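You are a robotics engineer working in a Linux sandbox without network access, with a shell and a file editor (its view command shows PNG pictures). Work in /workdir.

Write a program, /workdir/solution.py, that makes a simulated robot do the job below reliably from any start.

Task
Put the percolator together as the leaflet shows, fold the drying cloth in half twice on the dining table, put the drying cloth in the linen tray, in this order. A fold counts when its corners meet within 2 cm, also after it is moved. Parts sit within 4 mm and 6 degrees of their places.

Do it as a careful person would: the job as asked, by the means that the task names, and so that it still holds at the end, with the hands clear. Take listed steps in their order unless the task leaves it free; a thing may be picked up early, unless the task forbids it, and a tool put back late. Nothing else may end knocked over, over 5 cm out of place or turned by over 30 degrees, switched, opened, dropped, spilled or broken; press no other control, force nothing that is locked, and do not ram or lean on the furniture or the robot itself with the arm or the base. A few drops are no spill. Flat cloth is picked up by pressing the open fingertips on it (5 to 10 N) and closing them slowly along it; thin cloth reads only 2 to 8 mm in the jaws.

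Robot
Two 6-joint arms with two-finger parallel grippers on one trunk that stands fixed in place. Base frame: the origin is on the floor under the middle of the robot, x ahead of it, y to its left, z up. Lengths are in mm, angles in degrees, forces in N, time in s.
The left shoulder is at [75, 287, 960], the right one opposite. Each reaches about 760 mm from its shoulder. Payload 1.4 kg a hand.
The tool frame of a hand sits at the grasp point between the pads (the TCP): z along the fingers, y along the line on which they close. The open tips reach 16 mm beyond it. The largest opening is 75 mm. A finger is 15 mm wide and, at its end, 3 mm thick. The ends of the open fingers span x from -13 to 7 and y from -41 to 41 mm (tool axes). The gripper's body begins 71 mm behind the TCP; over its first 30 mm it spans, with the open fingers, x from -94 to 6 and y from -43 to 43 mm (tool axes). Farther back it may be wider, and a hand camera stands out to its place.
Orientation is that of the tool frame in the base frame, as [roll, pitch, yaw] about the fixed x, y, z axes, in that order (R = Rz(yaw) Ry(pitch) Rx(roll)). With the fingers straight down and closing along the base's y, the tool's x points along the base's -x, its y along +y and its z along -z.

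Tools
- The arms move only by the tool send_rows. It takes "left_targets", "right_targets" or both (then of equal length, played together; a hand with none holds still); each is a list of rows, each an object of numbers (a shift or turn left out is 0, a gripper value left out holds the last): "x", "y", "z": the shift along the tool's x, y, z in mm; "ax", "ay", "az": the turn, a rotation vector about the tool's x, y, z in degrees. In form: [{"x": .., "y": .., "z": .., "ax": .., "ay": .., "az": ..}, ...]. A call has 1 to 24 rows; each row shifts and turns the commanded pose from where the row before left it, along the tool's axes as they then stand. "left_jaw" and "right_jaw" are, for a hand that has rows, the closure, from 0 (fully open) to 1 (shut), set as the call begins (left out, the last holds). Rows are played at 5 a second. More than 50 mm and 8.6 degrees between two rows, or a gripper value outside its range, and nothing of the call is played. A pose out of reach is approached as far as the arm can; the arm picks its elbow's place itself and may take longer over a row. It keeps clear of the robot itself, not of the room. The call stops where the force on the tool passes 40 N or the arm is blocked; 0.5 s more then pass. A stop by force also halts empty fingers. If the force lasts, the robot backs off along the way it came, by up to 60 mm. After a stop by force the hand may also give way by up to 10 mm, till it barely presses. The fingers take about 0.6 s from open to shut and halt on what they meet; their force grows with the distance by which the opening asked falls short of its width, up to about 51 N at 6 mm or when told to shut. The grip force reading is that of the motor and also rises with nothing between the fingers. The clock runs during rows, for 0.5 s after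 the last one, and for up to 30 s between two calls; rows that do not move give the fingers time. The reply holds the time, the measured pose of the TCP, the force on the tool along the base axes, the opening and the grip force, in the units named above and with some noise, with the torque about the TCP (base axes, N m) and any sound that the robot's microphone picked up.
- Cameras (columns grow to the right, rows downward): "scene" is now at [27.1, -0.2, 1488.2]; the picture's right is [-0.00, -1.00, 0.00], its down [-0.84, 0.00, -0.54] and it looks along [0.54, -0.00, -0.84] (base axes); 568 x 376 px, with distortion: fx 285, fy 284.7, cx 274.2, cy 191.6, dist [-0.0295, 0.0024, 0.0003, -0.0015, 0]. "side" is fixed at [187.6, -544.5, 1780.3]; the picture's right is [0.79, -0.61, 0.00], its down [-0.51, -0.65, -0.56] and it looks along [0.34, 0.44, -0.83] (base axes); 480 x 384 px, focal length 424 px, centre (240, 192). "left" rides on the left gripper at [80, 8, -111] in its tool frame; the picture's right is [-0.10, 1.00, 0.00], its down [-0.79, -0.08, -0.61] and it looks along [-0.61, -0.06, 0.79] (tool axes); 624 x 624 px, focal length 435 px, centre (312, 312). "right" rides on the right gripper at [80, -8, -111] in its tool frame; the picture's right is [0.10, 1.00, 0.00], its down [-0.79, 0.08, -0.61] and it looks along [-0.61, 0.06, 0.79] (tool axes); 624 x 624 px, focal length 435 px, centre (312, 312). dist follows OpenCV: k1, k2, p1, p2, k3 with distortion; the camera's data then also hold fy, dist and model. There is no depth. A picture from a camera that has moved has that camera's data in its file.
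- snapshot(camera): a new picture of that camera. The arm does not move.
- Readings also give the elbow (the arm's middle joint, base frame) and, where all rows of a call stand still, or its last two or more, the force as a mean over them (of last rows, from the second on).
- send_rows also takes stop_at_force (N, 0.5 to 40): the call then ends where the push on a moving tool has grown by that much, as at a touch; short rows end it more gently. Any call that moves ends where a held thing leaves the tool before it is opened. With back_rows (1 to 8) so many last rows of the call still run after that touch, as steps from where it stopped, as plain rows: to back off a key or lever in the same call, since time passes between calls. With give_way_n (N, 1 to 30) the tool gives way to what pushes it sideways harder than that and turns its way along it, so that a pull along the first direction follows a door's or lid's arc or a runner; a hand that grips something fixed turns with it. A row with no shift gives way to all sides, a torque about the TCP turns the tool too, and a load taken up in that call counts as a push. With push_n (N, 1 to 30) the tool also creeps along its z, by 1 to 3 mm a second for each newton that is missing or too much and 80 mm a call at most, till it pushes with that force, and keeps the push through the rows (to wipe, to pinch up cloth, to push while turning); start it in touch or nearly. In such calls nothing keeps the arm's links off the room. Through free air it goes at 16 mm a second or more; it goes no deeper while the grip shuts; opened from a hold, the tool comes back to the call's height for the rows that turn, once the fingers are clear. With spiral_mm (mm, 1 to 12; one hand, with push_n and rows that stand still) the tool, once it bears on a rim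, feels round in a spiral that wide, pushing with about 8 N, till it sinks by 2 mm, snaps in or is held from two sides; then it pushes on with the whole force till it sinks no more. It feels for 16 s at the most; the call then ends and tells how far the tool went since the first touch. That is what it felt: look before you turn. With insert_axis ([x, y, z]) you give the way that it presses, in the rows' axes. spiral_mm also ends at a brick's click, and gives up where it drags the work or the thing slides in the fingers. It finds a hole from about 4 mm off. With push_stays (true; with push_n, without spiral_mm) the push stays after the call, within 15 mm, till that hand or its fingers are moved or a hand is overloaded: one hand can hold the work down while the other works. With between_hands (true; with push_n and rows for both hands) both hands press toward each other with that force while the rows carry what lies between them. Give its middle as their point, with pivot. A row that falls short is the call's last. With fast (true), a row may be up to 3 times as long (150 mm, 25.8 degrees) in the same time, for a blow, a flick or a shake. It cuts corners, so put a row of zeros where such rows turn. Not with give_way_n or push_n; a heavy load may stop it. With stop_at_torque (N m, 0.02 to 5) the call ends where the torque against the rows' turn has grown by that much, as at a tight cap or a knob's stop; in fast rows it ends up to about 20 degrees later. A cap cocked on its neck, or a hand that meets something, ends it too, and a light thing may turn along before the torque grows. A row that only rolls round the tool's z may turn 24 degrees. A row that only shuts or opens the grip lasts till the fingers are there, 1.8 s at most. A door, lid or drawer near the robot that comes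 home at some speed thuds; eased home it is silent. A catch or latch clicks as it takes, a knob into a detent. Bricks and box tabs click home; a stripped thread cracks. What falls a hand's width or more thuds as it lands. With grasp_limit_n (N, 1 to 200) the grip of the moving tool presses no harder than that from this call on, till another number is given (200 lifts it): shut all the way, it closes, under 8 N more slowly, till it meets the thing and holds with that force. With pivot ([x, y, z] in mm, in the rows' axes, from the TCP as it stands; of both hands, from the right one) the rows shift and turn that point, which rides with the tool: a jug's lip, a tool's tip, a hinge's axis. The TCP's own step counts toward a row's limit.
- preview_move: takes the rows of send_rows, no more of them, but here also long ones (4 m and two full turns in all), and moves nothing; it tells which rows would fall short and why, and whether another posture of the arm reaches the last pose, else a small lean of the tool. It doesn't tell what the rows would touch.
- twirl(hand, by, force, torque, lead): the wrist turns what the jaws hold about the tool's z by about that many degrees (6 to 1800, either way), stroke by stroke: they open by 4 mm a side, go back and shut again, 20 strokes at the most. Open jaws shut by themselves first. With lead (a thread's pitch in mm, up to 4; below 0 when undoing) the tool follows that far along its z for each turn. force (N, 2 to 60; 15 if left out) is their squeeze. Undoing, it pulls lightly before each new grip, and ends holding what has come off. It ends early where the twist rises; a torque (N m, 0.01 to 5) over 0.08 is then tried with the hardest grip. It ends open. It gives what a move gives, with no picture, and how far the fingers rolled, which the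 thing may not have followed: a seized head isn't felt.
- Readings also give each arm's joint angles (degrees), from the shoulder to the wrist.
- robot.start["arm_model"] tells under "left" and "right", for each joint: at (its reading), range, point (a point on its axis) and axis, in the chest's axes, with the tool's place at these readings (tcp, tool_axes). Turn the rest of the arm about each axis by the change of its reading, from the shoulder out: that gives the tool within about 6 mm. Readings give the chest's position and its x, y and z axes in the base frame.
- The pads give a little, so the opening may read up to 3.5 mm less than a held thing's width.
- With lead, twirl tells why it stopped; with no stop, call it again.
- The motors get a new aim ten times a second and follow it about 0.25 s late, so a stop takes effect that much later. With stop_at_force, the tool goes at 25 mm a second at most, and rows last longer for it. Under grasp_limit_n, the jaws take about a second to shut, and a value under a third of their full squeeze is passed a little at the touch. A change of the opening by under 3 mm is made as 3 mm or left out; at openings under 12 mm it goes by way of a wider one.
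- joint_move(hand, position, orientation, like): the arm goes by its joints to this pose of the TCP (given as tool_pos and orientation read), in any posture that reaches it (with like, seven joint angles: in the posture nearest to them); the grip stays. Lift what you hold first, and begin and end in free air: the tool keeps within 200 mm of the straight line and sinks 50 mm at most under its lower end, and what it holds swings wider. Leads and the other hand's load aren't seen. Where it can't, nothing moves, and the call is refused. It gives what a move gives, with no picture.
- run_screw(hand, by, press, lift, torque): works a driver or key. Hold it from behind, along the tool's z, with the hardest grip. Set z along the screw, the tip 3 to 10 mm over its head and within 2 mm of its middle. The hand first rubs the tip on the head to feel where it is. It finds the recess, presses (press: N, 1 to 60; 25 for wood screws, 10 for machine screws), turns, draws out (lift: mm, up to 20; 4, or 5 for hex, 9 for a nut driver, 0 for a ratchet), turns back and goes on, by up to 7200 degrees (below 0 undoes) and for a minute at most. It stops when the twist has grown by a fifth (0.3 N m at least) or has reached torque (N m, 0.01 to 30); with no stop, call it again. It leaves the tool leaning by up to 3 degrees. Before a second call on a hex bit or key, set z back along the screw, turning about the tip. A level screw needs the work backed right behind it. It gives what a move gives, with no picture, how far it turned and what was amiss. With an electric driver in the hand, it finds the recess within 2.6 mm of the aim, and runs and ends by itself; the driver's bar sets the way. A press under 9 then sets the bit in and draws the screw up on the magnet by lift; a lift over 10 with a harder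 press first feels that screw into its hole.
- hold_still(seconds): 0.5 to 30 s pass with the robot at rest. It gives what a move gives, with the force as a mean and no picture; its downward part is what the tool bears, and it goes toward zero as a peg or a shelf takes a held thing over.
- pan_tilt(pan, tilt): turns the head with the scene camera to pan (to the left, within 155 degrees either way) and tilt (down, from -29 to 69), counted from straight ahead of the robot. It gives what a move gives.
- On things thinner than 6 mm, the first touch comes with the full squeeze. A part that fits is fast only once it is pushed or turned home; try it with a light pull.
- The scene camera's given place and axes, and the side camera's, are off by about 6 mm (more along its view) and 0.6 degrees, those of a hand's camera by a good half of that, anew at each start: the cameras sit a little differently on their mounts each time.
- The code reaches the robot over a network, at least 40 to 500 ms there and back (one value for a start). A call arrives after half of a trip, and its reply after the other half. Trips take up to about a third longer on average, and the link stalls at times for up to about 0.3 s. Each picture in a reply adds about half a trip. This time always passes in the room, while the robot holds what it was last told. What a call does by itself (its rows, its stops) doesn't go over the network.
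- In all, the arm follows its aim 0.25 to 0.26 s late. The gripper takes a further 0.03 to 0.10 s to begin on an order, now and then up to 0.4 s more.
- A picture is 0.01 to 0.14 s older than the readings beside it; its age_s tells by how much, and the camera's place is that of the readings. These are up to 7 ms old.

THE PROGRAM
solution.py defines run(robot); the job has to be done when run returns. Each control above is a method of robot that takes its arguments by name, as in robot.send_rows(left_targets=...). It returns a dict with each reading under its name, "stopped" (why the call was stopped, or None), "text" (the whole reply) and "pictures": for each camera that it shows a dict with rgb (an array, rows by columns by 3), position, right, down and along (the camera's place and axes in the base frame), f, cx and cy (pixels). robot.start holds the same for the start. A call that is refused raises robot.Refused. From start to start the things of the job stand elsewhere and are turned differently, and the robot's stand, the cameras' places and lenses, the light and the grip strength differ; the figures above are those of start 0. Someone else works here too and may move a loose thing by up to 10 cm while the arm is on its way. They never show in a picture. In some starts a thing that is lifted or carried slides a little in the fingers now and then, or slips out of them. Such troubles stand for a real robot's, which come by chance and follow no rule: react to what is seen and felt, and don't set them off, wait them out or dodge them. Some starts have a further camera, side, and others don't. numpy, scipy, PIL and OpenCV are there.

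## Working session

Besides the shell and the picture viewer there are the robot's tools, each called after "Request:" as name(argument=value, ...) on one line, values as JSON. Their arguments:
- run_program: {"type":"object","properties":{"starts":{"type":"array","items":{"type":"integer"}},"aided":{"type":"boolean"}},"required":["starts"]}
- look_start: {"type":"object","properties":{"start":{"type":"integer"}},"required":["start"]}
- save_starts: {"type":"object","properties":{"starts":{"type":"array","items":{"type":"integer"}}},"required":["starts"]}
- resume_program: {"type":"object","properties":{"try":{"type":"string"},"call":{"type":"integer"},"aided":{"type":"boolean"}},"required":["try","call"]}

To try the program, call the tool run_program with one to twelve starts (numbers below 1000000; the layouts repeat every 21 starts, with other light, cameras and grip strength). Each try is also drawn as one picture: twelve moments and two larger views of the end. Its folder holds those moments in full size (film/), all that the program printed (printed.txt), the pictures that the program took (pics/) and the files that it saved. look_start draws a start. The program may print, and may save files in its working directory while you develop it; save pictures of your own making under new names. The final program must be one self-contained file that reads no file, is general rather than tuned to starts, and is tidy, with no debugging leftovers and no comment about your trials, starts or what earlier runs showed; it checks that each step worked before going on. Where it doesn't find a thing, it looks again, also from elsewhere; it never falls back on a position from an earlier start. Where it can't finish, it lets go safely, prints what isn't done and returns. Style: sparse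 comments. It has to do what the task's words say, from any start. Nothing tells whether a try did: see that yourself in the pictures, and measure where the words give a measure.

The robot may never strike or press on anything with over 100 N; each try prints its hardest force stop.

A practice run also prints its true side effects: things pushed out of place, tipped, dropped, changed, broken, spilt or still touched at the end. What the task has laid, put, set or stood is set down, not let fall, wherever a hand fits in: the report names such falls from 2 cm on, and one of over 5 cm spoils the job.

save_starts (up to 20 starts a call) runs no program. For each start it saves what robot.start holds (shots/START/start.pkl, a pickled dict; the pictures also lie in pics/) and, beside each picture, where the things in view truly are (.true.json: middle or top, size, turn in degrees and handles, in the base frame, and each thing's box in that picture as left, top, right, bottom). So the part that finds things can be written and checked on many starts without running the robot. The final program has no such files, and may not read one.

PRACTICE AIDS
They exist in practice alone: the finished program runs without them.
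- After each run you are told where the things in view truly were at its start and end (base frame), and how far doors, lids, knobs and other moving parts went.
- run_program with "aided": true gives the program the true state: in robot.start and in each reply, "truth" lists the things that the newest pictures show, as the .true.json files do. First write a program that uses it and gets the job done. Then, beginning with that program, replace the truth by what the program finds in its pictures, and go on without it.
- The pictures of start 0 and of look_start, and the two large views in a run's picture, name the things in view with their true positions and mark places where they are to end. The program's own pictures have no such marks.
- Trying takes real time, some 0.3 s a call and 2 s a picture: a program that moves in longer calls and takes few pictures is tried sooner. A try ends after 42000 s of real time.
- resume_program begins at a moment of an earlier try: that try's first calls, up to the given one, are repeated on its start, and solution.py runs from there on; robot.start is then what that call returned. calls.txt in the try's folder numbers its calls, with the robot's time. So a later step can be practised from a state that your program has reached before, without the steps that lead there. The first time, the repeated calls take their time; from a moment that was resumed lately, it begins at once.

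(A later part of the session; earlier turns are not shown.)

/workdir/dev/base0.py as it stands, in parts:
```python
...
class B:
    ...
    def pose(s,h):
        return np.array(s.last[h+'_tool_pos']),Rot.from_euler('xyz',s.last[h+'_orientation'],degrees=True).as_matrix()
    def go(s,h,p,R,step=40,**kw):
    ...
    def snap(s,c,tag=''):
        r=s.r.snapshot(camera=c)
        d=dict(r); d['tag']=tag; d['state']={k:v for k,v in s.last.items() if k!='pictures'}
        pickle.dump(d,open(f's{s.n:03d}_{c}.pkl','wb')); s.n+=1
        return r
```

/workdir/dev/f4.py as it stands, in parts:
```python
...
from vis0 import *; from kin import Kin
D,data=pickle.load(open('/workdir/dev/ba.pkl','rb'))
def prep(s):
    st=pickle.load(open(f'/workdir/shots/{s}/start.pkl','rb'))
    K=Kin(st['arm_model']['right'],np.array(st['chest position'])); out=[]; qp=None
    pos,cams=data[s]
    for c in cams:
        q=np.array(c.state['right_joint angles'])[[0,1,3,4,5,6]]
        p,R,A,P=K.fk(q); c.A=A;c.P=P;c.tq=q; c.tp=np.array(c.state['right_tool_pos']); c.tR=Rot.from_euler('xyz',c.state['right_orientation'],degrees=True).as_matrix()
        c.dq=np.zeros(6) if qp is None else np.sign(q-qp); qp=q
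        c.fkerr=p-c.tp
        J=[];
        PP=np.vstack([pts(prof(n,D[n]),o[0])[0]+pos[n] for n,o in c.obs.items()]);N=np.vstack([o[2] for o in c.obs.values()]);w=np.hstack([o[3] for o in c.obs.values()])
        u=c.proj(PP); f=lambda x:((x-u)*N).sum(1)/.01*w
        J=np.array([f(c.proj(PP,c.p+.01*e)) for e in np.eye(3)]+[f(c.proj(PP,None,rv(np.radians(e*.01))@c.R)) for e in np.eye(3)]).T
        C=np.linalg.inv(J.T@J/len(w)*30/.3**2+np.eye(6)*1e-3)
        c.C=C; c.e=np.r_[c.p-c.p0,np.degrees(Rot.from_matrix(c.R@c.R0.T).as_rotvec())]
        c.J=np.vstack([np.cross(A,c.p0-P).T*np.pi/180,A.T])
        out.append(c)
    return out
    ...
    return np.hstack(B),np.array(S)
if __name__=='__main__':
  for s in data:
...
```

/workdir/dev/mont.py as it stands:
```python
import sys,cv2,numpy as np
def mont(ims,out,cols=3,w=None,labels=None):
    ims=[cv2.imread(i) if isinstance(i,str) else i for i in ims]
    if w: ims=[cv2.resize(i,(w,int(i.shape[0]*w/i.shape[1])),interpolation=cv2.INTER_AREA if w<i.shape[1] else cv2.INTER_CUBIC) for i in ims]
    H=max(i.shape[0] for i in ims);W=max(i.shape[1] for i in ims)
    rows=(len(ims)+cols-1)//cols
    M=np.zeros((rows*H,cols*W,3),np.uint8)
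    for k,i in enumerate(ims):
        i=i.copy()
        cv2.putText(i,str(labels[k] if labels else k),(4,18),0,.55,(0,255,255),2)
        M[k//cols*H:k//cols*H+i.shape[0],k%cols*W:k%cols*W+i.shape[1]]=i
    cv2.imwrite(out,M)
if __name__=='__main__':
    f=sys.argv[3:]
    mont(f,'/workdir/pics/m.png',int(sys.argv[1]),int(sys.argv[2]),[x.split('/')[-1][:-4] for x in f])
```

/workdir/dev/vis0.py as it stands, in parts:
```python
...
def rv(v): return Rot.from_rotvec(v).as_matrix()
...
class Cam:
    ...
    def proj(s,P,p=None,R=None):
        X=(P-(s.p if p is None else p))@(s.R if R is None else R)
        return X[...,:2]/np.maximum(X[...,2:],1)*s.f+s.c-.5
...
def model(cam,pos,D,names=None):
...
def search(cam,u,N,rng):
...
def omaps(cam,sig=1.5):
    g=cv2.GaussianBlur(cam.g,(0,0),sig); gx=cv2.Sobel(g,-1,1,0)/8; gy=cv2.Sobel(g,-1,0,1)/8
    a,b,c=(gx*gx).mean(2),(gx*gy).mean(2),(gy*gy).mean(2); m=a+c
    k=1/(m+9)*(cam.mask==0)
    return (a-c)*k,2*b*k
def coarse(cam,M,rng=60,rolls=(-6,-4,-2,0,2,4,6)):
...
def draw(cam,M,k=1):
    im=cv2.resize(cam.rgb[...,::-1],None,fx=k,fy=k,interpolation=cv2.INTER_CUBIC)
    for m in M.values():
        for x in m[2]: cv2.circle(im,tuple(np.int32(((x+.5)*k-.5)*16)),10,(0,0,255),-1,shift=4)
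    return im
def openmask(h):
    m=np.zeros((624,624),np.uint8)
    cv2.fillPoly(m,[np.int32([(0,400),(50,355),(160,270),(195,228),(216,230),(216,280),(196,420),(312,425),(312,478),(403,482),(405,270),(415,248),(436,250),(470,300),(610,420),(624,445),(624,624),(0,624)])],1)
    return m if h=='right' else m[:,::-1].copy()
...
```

```bash
cd /workdir; cat runs/006_start0/log.txt | cut -c1-170 | tail -19; python3 dev/mont.py 3 624 $(ls runs/006_start0/pics/*right.png | sed -n '2p;5p') $(ls runs/006_start0/pics/*left.png | tail -4)
```

```text
left to [330. 300. 980.] err [-2.2 -0.2  1.4] [0.2  0.1  0.12] F [-1.2, -0.4, -1.2] None w 75.0 t 3.8
left to [461. 610. 850.] err [-14.3 -34.4  10.6] [ 0.23 -0.66 -1.9 ] F [3.3, 1.9, 0.1] None w 75.0 t 6.8
left to [461. 610. 850.] err [-15.7 -34.    9.7] [ 0.04 -0.41 -1.9 ] F [0.8, -0.4, 0.5] None w 75.0 t 7.9
left to [461. 610. 850.] err [-14.7 -33.5  10.3] [ 0.04 -0.41 -1.9 ] F [0.2, 0.0, -0.7] None w 50.0 t 11.2
left to [461. 610. 850.] err [-15.1 -33.5  10.8] [ 0.   -0.32 -1.9 ] F [-0.2, 0.2, 0.4] None w 26.0 t 14.4
left to [461. 610. 850.] err [-15.  -33.5   9.7] [-0.12 -0.57 -1.9 ] F [0.6, -0.3, -0.7] None w 0.0 t 17.6
left to [461. 610. 850.] err [-15.3 -33.2   9.7] [-0.15 -0.48 -1.9 ] F [1.2, 1.6, 0.4] None w 75.0 t 21.1
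left to [330. 300. 980.] err [-26.3 -28.8   7.3] [-0.11 -0.6  -2.21] F [1.0, 0.1, 0.3] None w 75.0 t 26.0
right to [ 451. -140.  940.] err [-0.9 -0.7  1.3] [ 0.22 -0.03 -0.05] F [0.9, 0.0, 0.6] None w 75.0 t 28.3
right to [ 451. -140.  940.] err [-0.8 -0.7  1.3] [ 0.31  0.   -0.12] F [-0.2, -0.4, 0.1] None w 75.0 t 29.4
right to [ 451. -140.  940.] err [-0.4 -0.9  1. ] [ 0.   0.  -0.1] F [-1.0, -1.0, -0.7] None w 50.0 t 32.6
right to [ 451. -140.  940.] err [ 0.  -0.7  1.1] [ 0.03 -0.09 -0.1 ] F [-0.3, -0.9, -0.3] None w 26.0 t 36.0
right to [ 451. -140.  940.] err [ 0.4 -0.8  1.1] [ 0.16 -0.16 -0.17] F [0.0, 0.1, -0.2] None w 0.0 t 39.3
right to [ 451. -140.  940.] err [ 0.  -0.7  0.1] [ 0.12 -0.06 -0.17] F [-0.2, -0.4, -1.1] None w 75.0 t 42.7
right to [ 420. -100.  900.] err [ 0.6 -2.  -0.5] [0.17 0.38 0.08] F [-2.3, -0.9, -1.0] None w 75.0 t 46.2
left to [380. 150. 950.] err [-31.7 -26.5   9.3] [ 0.3  -0.6  -1.61] F [-1.3, 0.8, -0.9] None w 75.0 t 49.5
left to [ 380.  150. 1000.] err [-32.4 -29.2   8.5] [ 0.6  -0.55 -2.5 ] F [0.9, 0.2, 0.8] None w 75.0 t 52.0
right to [ 420. -100.  900.] err [-0.1 -0.5 -1.2] [-0.24  0.34 -0.32] F [0.8, 0.7, -0.1] None w 75.0 t 55.5
right to [ 420. -100.  900.] err [-0.8  0.8 -1.9] [-0.35  0.36  0.21] F [-1.7, -0.5, 0.0] None w 75.0 t 60.9
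```

View /workdir/pics/m.png

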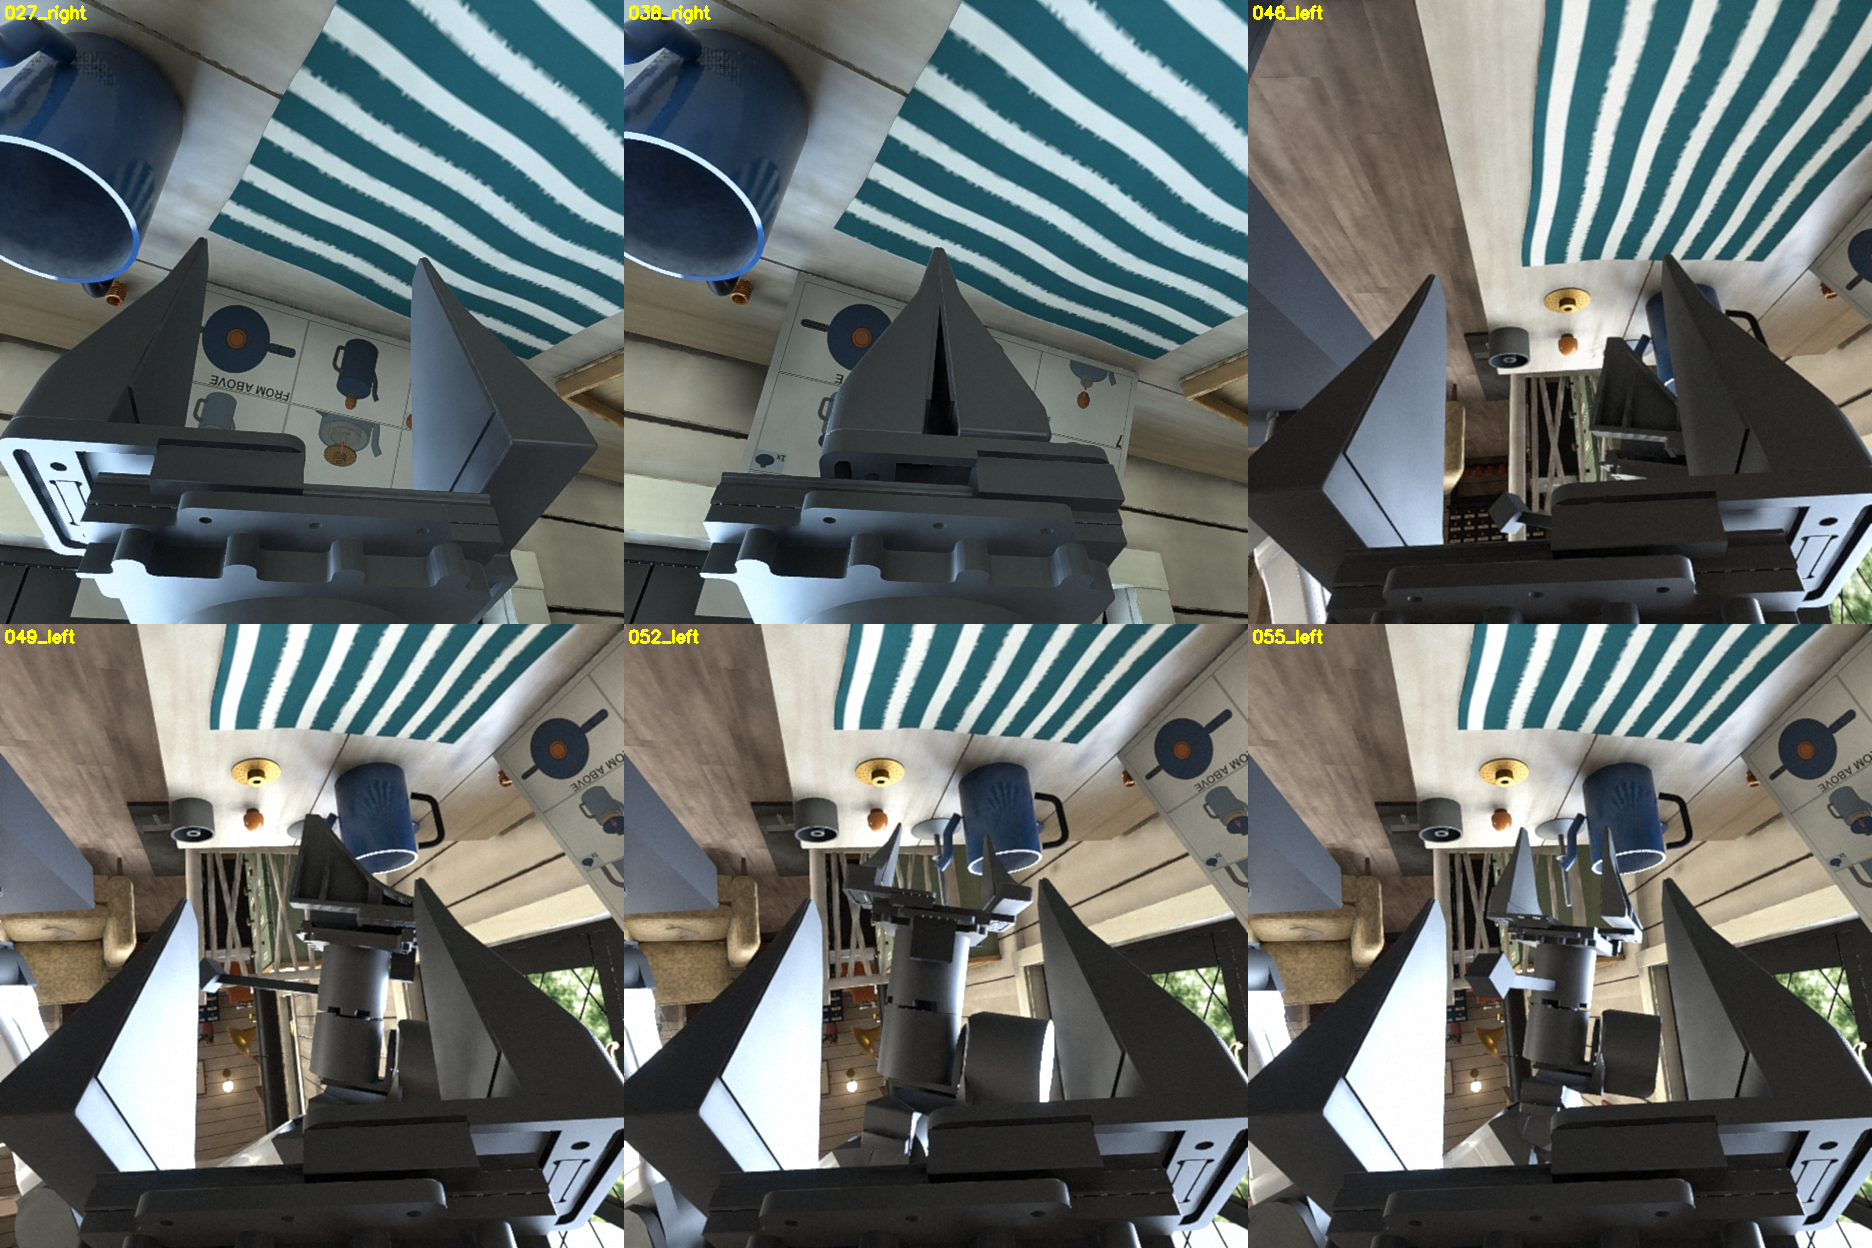

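```bash
cd /workdir; python3 - <<'E'
import sys; sys.path.insert(0,'dev')
from mont import *
import pickle,glob
ims=[]
for k in (0,2):
    d=pickle.load(open(sorted(glob.glob('runs/006_start0/s*right.pkl'))[k],'rb'))
    im=d['pictures']['right']['rgb'][220:500,:,::-1]
    im=(255*(im/255.)**.6).astype(np.uint8)
    im=cv2.resize(im,None,fx=2.5,fy=2.5,interpolation=cv2.INTER_CUBIC)
    for x in range(0,624,50): cv2.line(im,(int(x*2.5),0),(int(x*2.5),12),(0,0,255),2); cv2.putText(im,str(x),(int(x*2.5),28),0,.5,(0,0,255),1)
    for y in range(250,500,50): cv2.line(im,(0,int((y-220)*2.5)),(12,int((y-220)*2.5)),(0,0,255),2); cv2.putText(im,str(y),(14,int((y-220)*2.5)),0,.5,(0,0,255),1)
    ims.append(im)
cv2.imwrite('pics/m.png',np.vstack(ims))
from scipy.spatial.transform import Rotation as Rot
for h in('right','left'):
  for s in (0,1):
    d=pickle.load(open(sorted(glob.glob(f'runs/006_start{s}/s*{h}.pkl'))[0],'rb')); p=d['pictures'][h]; st=d['state']
    R=Rot.from_euler('xyz',st[h+'_orientation'],degrees=True).as_matrix()
    print(h,np.round((p['position']-st[h+'_tool_pos'])@R,1),np.round(np.array([p['right'],p['down'],p['along']])@R,3).tolist())
E
```

```text
right [  80.3   -8.2 -110.3] [[0.098, 0.995, -0.001], [-0.789, 0.077, -0.61], [-0.607, 0.06, 0.792]]
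right [  80.8   -8.2 -110.4] [[0.098, 0.995, -0.002], [-0.786, 0.077, -0.613], [-0.61, 0.061, 0.79]]
left [  81.1    8.1 -110.7] [[-0.097, 0.995, 0.0], [-0.788, -0.077, -0.611], [-0.608, -0.059, 0.792]]
left [  81.1    8.2 -110.9] [[-0.097, 0.995, -0.001], [-0.787, -0.078, -0.613], [-0.61, -0.058, 0.79]]
```

View /workdir/pics/m.png

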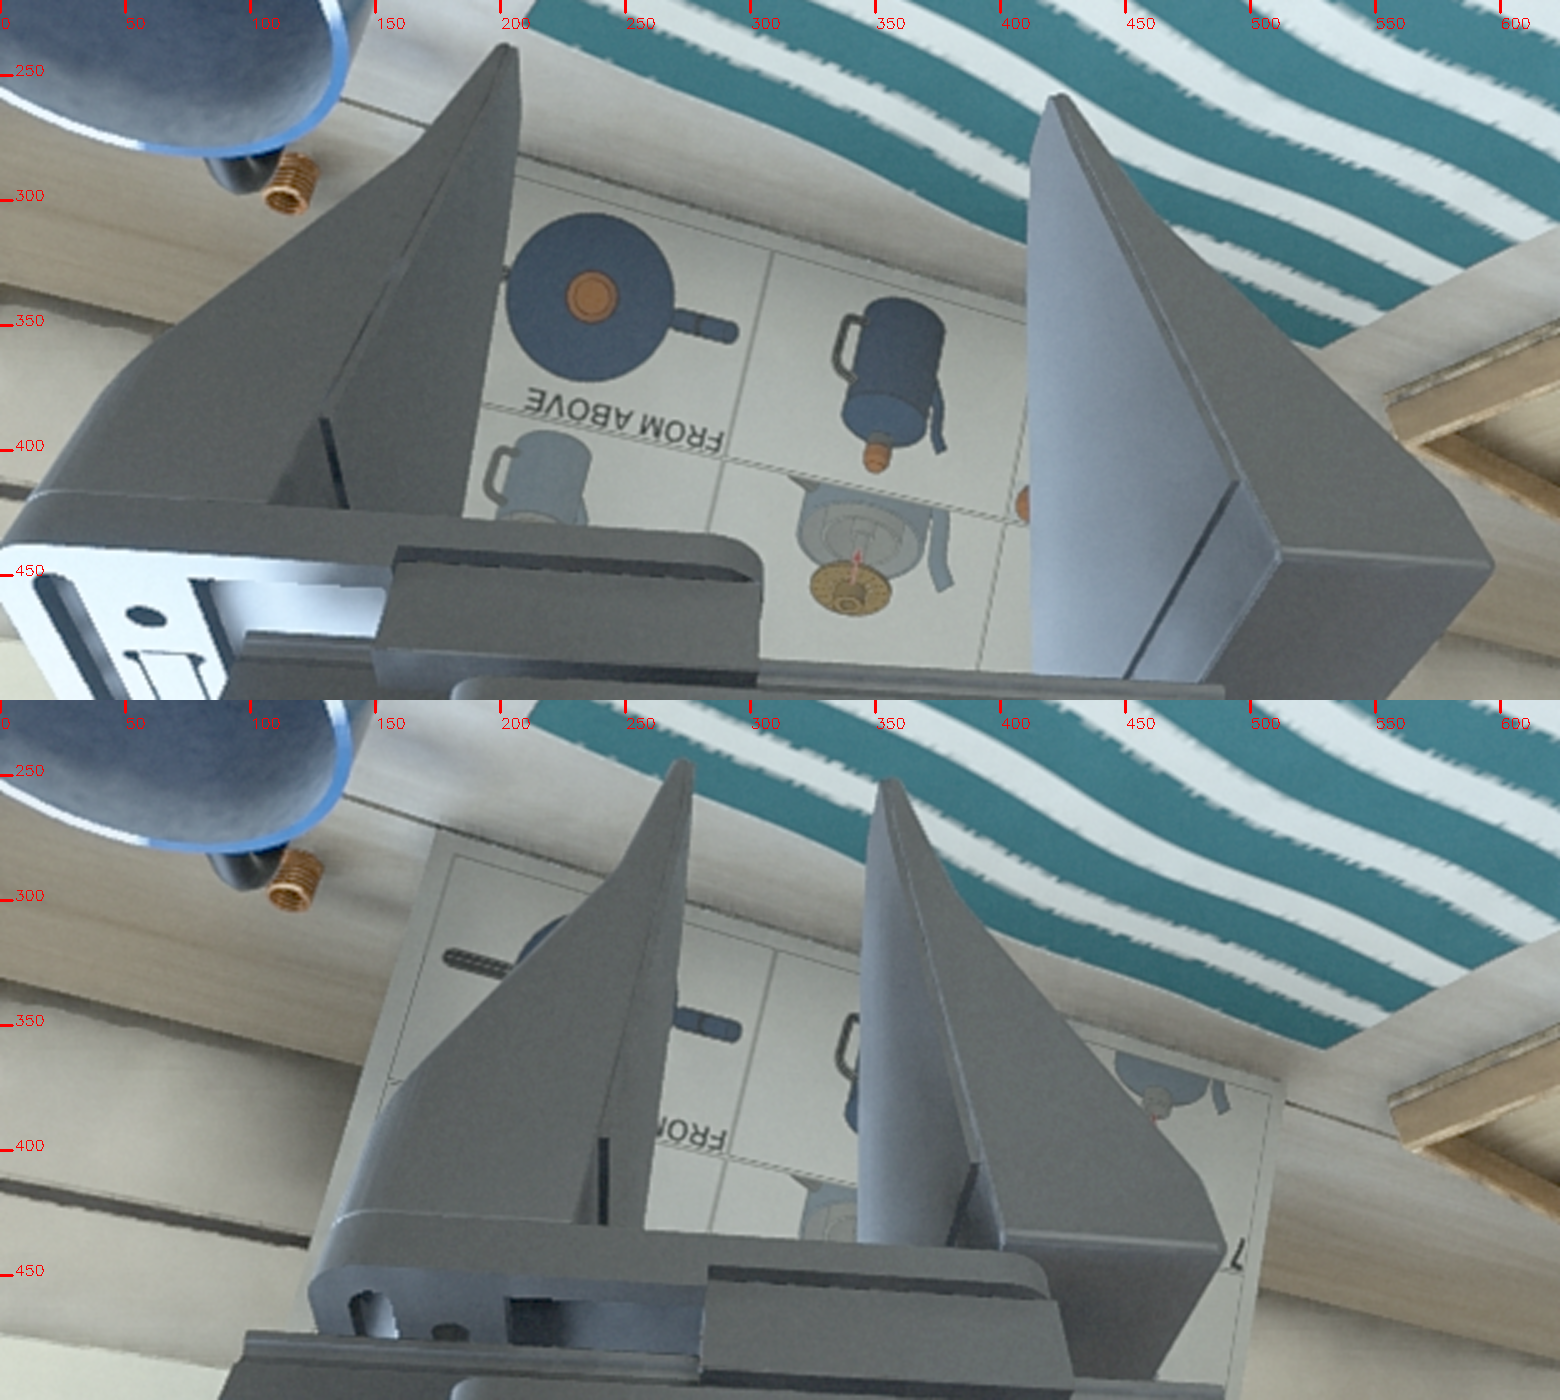

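```bash
cd /workdir; cat > dev/f6.py <<'E'
import sys,copy; sys.path.insert(0,'/workdir/dev')
from vis0 import *
C=np.array([80.6,-8.2,-110.6]); R=Rot.from_matrix(np.array([[0.098, 0.995, -0.001], [-0.787, 0.077, -0.612], [-0.609, 0.06, 0.791]]).T).as_matrix()
def tri(a,b,sg):
    A=[];B=[]
    for (u,v),w in((a,75),(b,25.5)):
        d=R@[(u/2.5-312)/434.8,(v/2.5+220-312)/434.8,1]; d/=np.linalg.norm(d); M=np.eye(3)-np.outer(d,d)
        A.append(M);B.append(M@(C-[0,sg*w/2,0]))
    return np.linalg.lstsq(np.vstack(A),np.hstack(B),rcond=None)[0]
for n,a,b in [('tipo',(497,45),(673,61)),('tipi',(517,48),(692,64)),('ifk',(522,110),(690,128)),('ok',(405,155),(610,178)),('osh',(150,350),(418,368)),('o2',(103,400),(380,420)),('ob',(28,497),(333,522)),('bc',(0,548),(308,585)),('rack',(735,537),(1020,552)),('rack2',(762,580),(1050,598)),('line',(325,420),(603,438))]: print('B',n,tri(a,b,-1))
for n,a,b in [('tipi',(1048,98),(880,80)),('tipo',(1068,97),(900,80)),('ifk',(1031,160),(868,140)),('ok',(1150,212),(955,195)),('osh',(1452,495),(1200,478)),('oc',(1493,565),(1225,550)),('ic',(1280,552),(1003,538)),('line',(1235,482),(975,462))]: print('A',n,tri(a,b,1))
def pl(u,v,y):
    d=R@[(u/2.5-312)/434.8,(v/2.5+220-312)/434.8,1]; return C+d*(y-C[1])/d[1]
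for u,v in[(1048,98),(1031,160),(1027,300),(1030,500),(1032,670)]: print(pl(u,v,37.5+.3))
E
python3 dev/f6.py
```

```text
B tipo [ 3.98 -3.1  26.32]
B tipi [ 3.57 -0.41 26.69]
B ifk [-6.79 -0.16 26.43]
B ok [ 2.96 -8.59 -1.35]
B osh [  3.9  -22.47 -36.82]
B o2 [  2.26 -24.74 -42.  ]
B ob [  2.49 -25.29 -53.39]
B bc [  0.34 -26.18 -57.47]
B rack [  3.23  33.09 -53.25]
B rack2 [  1.45  35.59 -56.27]
B line [  4.    -4.04 -44.05]
A tipi [ 3.47  1.17 26.28]
A tipo [ 3.83  4.03 26.28]
A ifk [-6.11  0.7  24.66]
A ok [ 4.22  8.36 -1.75]
A osh [  3.8   26.35 -44.04]
A oc [  3.87  26.07 -52.03]
A ic [  4.44   5.94 -52.54]
A line [  4.28   4.68 -44.45]
[ 4.67 37.8  23.64]
[-5.79 37.8  23.28]
[-20.    37.8    7.97]
[-36.04  37.8  -15.33]
[-48.57  37.8  -33.09]
```

```bash
cd /workdir; cat > dev/f7.py <<'E'
import sys,copy; sys.path.insert(0,'/workdir/dev')
from vis0 import *; from mont import mont
# (side, polyline) for the right hand; y counted from the inner face outward
L0=[(1,[(5,3,16),(5,5.5,2),(5,8,-12),(5,16,-31),(5,25.5,-53)]),
    (1,[(4.5,0,15.5),(-5,0,14)]),(1,[(-5,0,13),(-12,0,5.5),(-19,0,-2),(-27,0,-13),(-35,0,-25),(-46,0,-40)]),(1,[(5,.3,16),(5,2.7,16)]),
    (-1,[(5,3,16),(5,5.5,2),(4,8.5,-11.5),(4.5,15,-28),(4.5,22.3,-46.5)]),
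    (-1,[(4.5,0,15.5),(-5,0,14)]),(-1,[(-5,0,13),(-12,0,5.5),(-19,0,-2),(-27,0,-13)]),(-1,[(5,.3,16),(5,2.7,16)]),
    (-1,[(4,-12,-63),(4,-30,-63)])]
V=np.array([p for s,l in L0 for p in l],float); V0=V.copy(); SG=np.array([s for s,l in L0 for p in l]); seg=[];k=0
for s,l in L0: seg+=[k+i for i in range(len(l)-1)]; k+=len(l)
S=np.array([(j,(t+.5)/n) for j in seg for n in[max(2,int(np.linalg.norm(V[j+1]-V[j])/1.5))] for t in range(n)]); J=S[:,0].astype(int)
def P3(V,w,m):
    X=V.copy(); X[:,1]=SG*m*(X[:,1]+w/2); return X[J]+S[:,1:]*(X[J+1]-X[J]),X[J+1]-X[J]
G=[]
for st in range(8):
    for h in('right','left'):
        cs=[]
        for f in sorted(glob.glob(f'/workdir/runs/006_start{st}/s*{h}.pkl'))[:5]:
            d=pickle.load(open(f,'rb')); c=Cam(d['pictures'][h]); s=d['state']; R=Rot.from_euler('xyz',s[h+'_orientation'],degrees=True).as_matrix()
            c.p=(c.p-s[h+'_tool_pos'])@R; c.R=R.T@c.R; c.w=s[h+'_gripper_width']; c.m=1 if h=='right' else -1
            if c.w>5: cs.append(c)
        p=np.mean([c.p for c in cs],0); R=Rot.from_matrix([c.R for c in cs]).mean().as_matrix()
        g=np.arange(-12,12.1,1.5); d=np.stack(np.meshgrid(g,g,g),-1).reshape(-1,3); sc=0
        for c in cs:
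            c.p=p;c.R=R;c.p0=p;c.R0=R; A,B=omaps(c,2.5); P,T=P3(V,c.w,c.m); u=c.proj(P); N=c.proj(P+.01*T)-u; a=2*np.arctan2(N[:,0],-N[:,1])
            U=np.clip(c.proj(P[None]-d[:,None]),0,623).astype(int); sc=sc+(A[U[...,1],U[...,0]]*np.cos(a)+B[U[...,1],U[...,0]]*np.sin(a)).mean(1)
        for c in cs: c.p=p+d[sc.argmax()]
        G.append(cs)
nv=V.size
for it,rng in enumerate((8,6,4,3,3,2,2,2)):
    n=nv+6*len(G); H=np.zeros((n,n)); g=np.zeros(n); rr=[]
    for gi,cs in enumerate(G):
        for c in cs:
            P,T=P3(V,c.w,c.m); u=c.proj(P); N=c.proj(P+.01*T)-u; N=np.c_[-N[:,1],N[:,0]]; N/=np.linalg.norm(N,axis=1)[:,None]
            e,w=search(c,u,N,rng); r=((u-e)*N).sum(1); w=w/np.sqrt(1+(r/(rng/4))**2); rr+=list(r[w>.1]); f=lambda x:((x-u)*N).sum(1)/.01*w
            A=np.array([f(c.proj(P3(V+.01*x.reshape(-1,3),c.w,c.m)[0])) for x in np.eye(nv)]+[f(c.proj(P,c.p+.01*x)) for x in np.eye(3)]+[f(c.proj(P,None,rv(np.radians(x*.01))@c.R)) for x in np.eye(3)]).T
            I=np.r_[:nv,nv+6*gi:nv+6*gi+6]; H[np.ix_(I,I)]+=A.T@A; g[I]+=A.T@(r*w)
        i=np.r_[nv+6*gi:nv+6*gi+6]; w=1/np.array([3.5]*3+[.35]*3)**2*3; H[i,i]+=w; g[i]+=w*np.r_[c.p-c.p0,np.degrees(Rot.from_matrix(c.R@c.R0.T).as_rotvec())]
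    w=np.tile([.3,.3,.3],len(V)).reshape(-1,3); w[V0[:,2]==16,2]=300; w[V0[:,1]==0,1]=30; w=w.ravel()
    H[range(nv),range(nv)]+=w; g[:nv]+=w*(V-V0).ravel()
    x=-np.linalg.solve(H,g); V+=x[:nv].reshape(-1,3)
    for gi,cs in enumerate(G):
        y=x[nv+6*gi:][:6]
        for c in cs: c.p=c.p+y[:3]; c.R=rv(np.radians(y[3:]))@c.R
    print(it,np.median(np.abs(rr)))
k=0
for s,l in L0: print(s,np.round(V[k:k+len(l)],2).tolist()); k+=len(l)
E=np.array([np.r_[cs[0].p-cs[0].p0,np.degrees(Rot.from_matrix(cs[0].R@cs[0].R0.T).as_rotvec())] for cs in G]); print(E[::2]); print(E.mean(0),E.std(0))
print(np.mean([cs[0].p0*[1,cs[0].m,1] for cs in G],0),np.std([cs[0].p0*[1,cs[0].m,1] for cs in G],0))
ims=[draw(c,{0:(0,0,c.proj(P3(V,c.w,c.m)[0]))})[200:520] for cs in G[:6] for c in cs[1:2]]
mont(ims,'/workdir/pics/m.png',3)
E
python3 dev/f7.py
```

```text
0 1.0859147980809203
1 0.19360774755478846
2 0.14804866909980682
3 0.13885548710822154
4 0.13556145131588965
5 0.13206338882446544
6 0.12831632047892388
7 0.12738126516341966
1 [[5.37, 2.32, 16.0], [5.2, 5.01, 1.75], [5.49, 7.26, -12.1], [5.59, 15.14, -31.31], [5.63, 24.36, -53.47]]
1 [[4.52, -0.07, 15.33], [-4.97, -0.1, 15.29]]
1 [[-6.53, -0.09, 14.44], [-13.73, -0.08, 6.82], [-19.43, -0.02, 0.46], [-28.02, 0.44, -9.86], [-39.26, 1.16, -22.54], [-49.12, 0.83, -39.35]]
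1 [[4.27, 0.54, 16.0], [4.98, 2.71, 16.0]]
-1 [[5.45, 2.66, 16.0], [5.35, 5.24, 2.3], [5.51, 7.76, -12.33], [5.57, 14.37, -28.24], [5.57, 22.08, -46.59]]
-1 [[4.47, 0.28, 15.17], [-5.03, 0.26, 15.15]]
-1 [[-6.02, 0.2, 14.03], [-13.03, 0.23, 6.59], [-18.71, 0.31, 0.54], [-26.8, 0.77, -9.66]]
-1 [[4.23, 0.61, 16.0], [5.07, 2.67, 16.0]]
-1 [[5.08, -12.01, -63.61], [5.0, -30.01, -63.57]]
[[ 0.75 -0.82 -9.19 -0.03 -0.31 -0.2 ]
 [-1.44 -0.25 -0.52 -0.18 -0.06  0.25]
 [-1.19 -1.24  0.79 -0.04 -0.03  0.07]
 [ 4.99 -3.73 -5.2  -0.31 -0.07  0.19]
 [ 1.34  1.55  0.04 -0.   -0.03 -0.08]
 [ 3.17 -1.12 -2.52 -0.19 -0.07  0.08]
 [-3.63 -2.    1.72  0.34  0.03  0.13]
 [ 4.04 -0.64 -6.2  -0.59 -0.07 -0.07]]
[ 0.48 -0.97 -1.07 -0.05 -0.01  0.01] [2.74 1.95 4.   0.3  0.14 0.22]
[  80.61   -7.89 -110.64] [0.46 0.36 0.38]
```

View /workdir/pics/m.png

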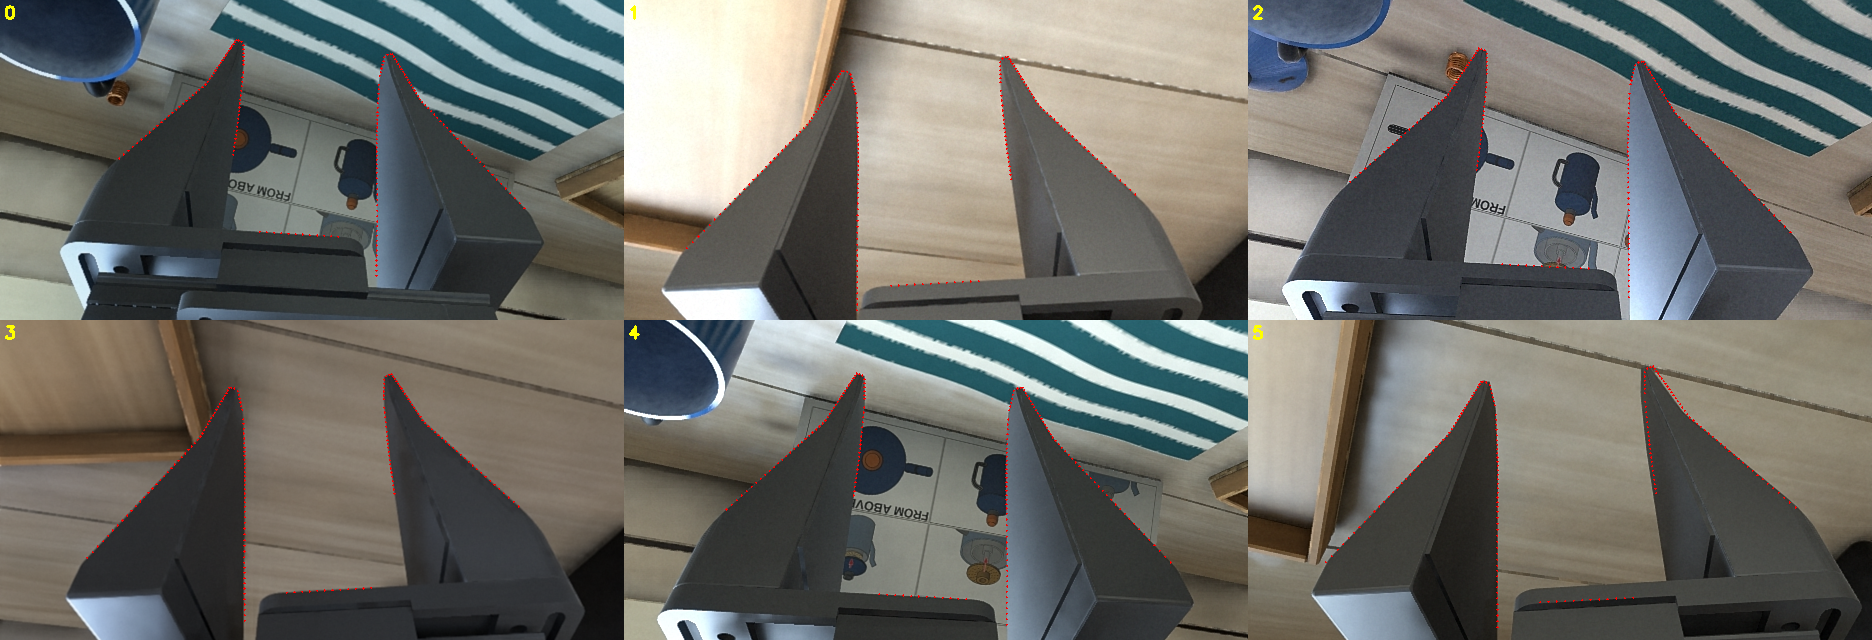

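```bash
cd /workdir
cat > dev/f8.py <<'E'
import sys,copy; sys.path.insert(0,'/workdir/dev')
from vis0 import *; from mont import mont
D,data=pickle.load(open('/workdir/dev/ba.pkl','rb')); pos=data[0][0]
def load(f,h):
    d=pickle.load(open(f,'rb')); c=Cam(d['pictures'][h]); c.mask=openmask(h)
    coarse(c,model(c,pos,D))
    for rng in (8,6,4,3,2):
        M=model(c,pos,D); P=np.vstack([m[1] for m in M.values()]);u=np.vstack([m[2] for m in M.values()]);N=np.vstack([m[3] for m in M.values()])
        e,w=search(c,u,N,rng)
        r=least_squares(lambda x:np.r_[((c.proj(P,c.p+x[:3],c.R@rv(x[3:]/200))-e)*N).sum(1)*w,(c.p+x[:3]-c.p0)/10],np.zeros(6),loss='cauchy',f_scale=rng/4)
        c.p=c.p+r.x[:3];c.R=c.R@rv(r.x[3:]/200)
    print(c.p-c.p0,np.degrees(Rot.from_matrix(c.R@c.R0.T).as_rotvec()))
    return c
def rect(c,o,a,b,ur,vr,k,step):
    U,V=np.meshgrid(np.arange(ur[0],ur[1],1/k),np.arange(vr[1],vr[0],-1/k))
    u=c.proj(o+U[...,None]*a+V[...,None]*b).astype(np.float32); im=cv2.remap(c.rgb[...,::-1],u[...,0],u[...,1],cv2.INTER_CUBIC).copy()
    for x in range(ur[0],ur[1],step): X=int((x-ur[0])*k); cv2.line(im,(X,0),(X,8),(0,0,255),1); cv2.putText(im,str(x),(X,20),0,.4,(0,0,255),1)
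    for y in range(vr[0],vr[1],step): Y=int((vr[1]-y)*k); cv2.line(im,(0,Y),(8,Y),(0,0,255),1); cv2.putText(im,str(y),(10,Y),0,.4,(0,0,255),1)
    return im
if __name__=='__main__':
    a=np.array([np.cos(np.radians(20)),np.sin(np.radians(20)),0]); Z=np.array([0,0,1.])
    c1=load('/workdir/runs/004_start0/s008_left.pkl','left'); c2=load(sorted(glob.glob('/workdir/runs/006_start0/s*left.pkl'))[-2],'left')
    ims=[rect(c,pos['pot'],a,Z,(-100,100),(-10,130),4,20) for c in(c1,c2)]
    d=pickle.load(open('/workdir/runs/003_start0/s000_scene.pkl','rb'))
    sc=cv2.resize(d['pictures']['scene']['rgb'][40:260,70:350,::-1],None,fx=2.85,fy=2.85,interpolation=cv2.INTER_CUBIC)
    sd=cv2.resize(cv2.imread('/workdir/shots/0/pics/000_side.png')[30:240,110:390],None,fx=2.85,fy=2.85,interpolation=cv2.INTER_CUBIC)
    mont(ims+[sc,sd],'/workdir/pics/m.png',2)
E
python3 dev/f8.py
```

```text
[ 1.98  2.98 -2.71] [ 1.33 -1.35 -0.17]
[2.86 0.75 6.09] [ 1.65 -1.54 -0.29]
```

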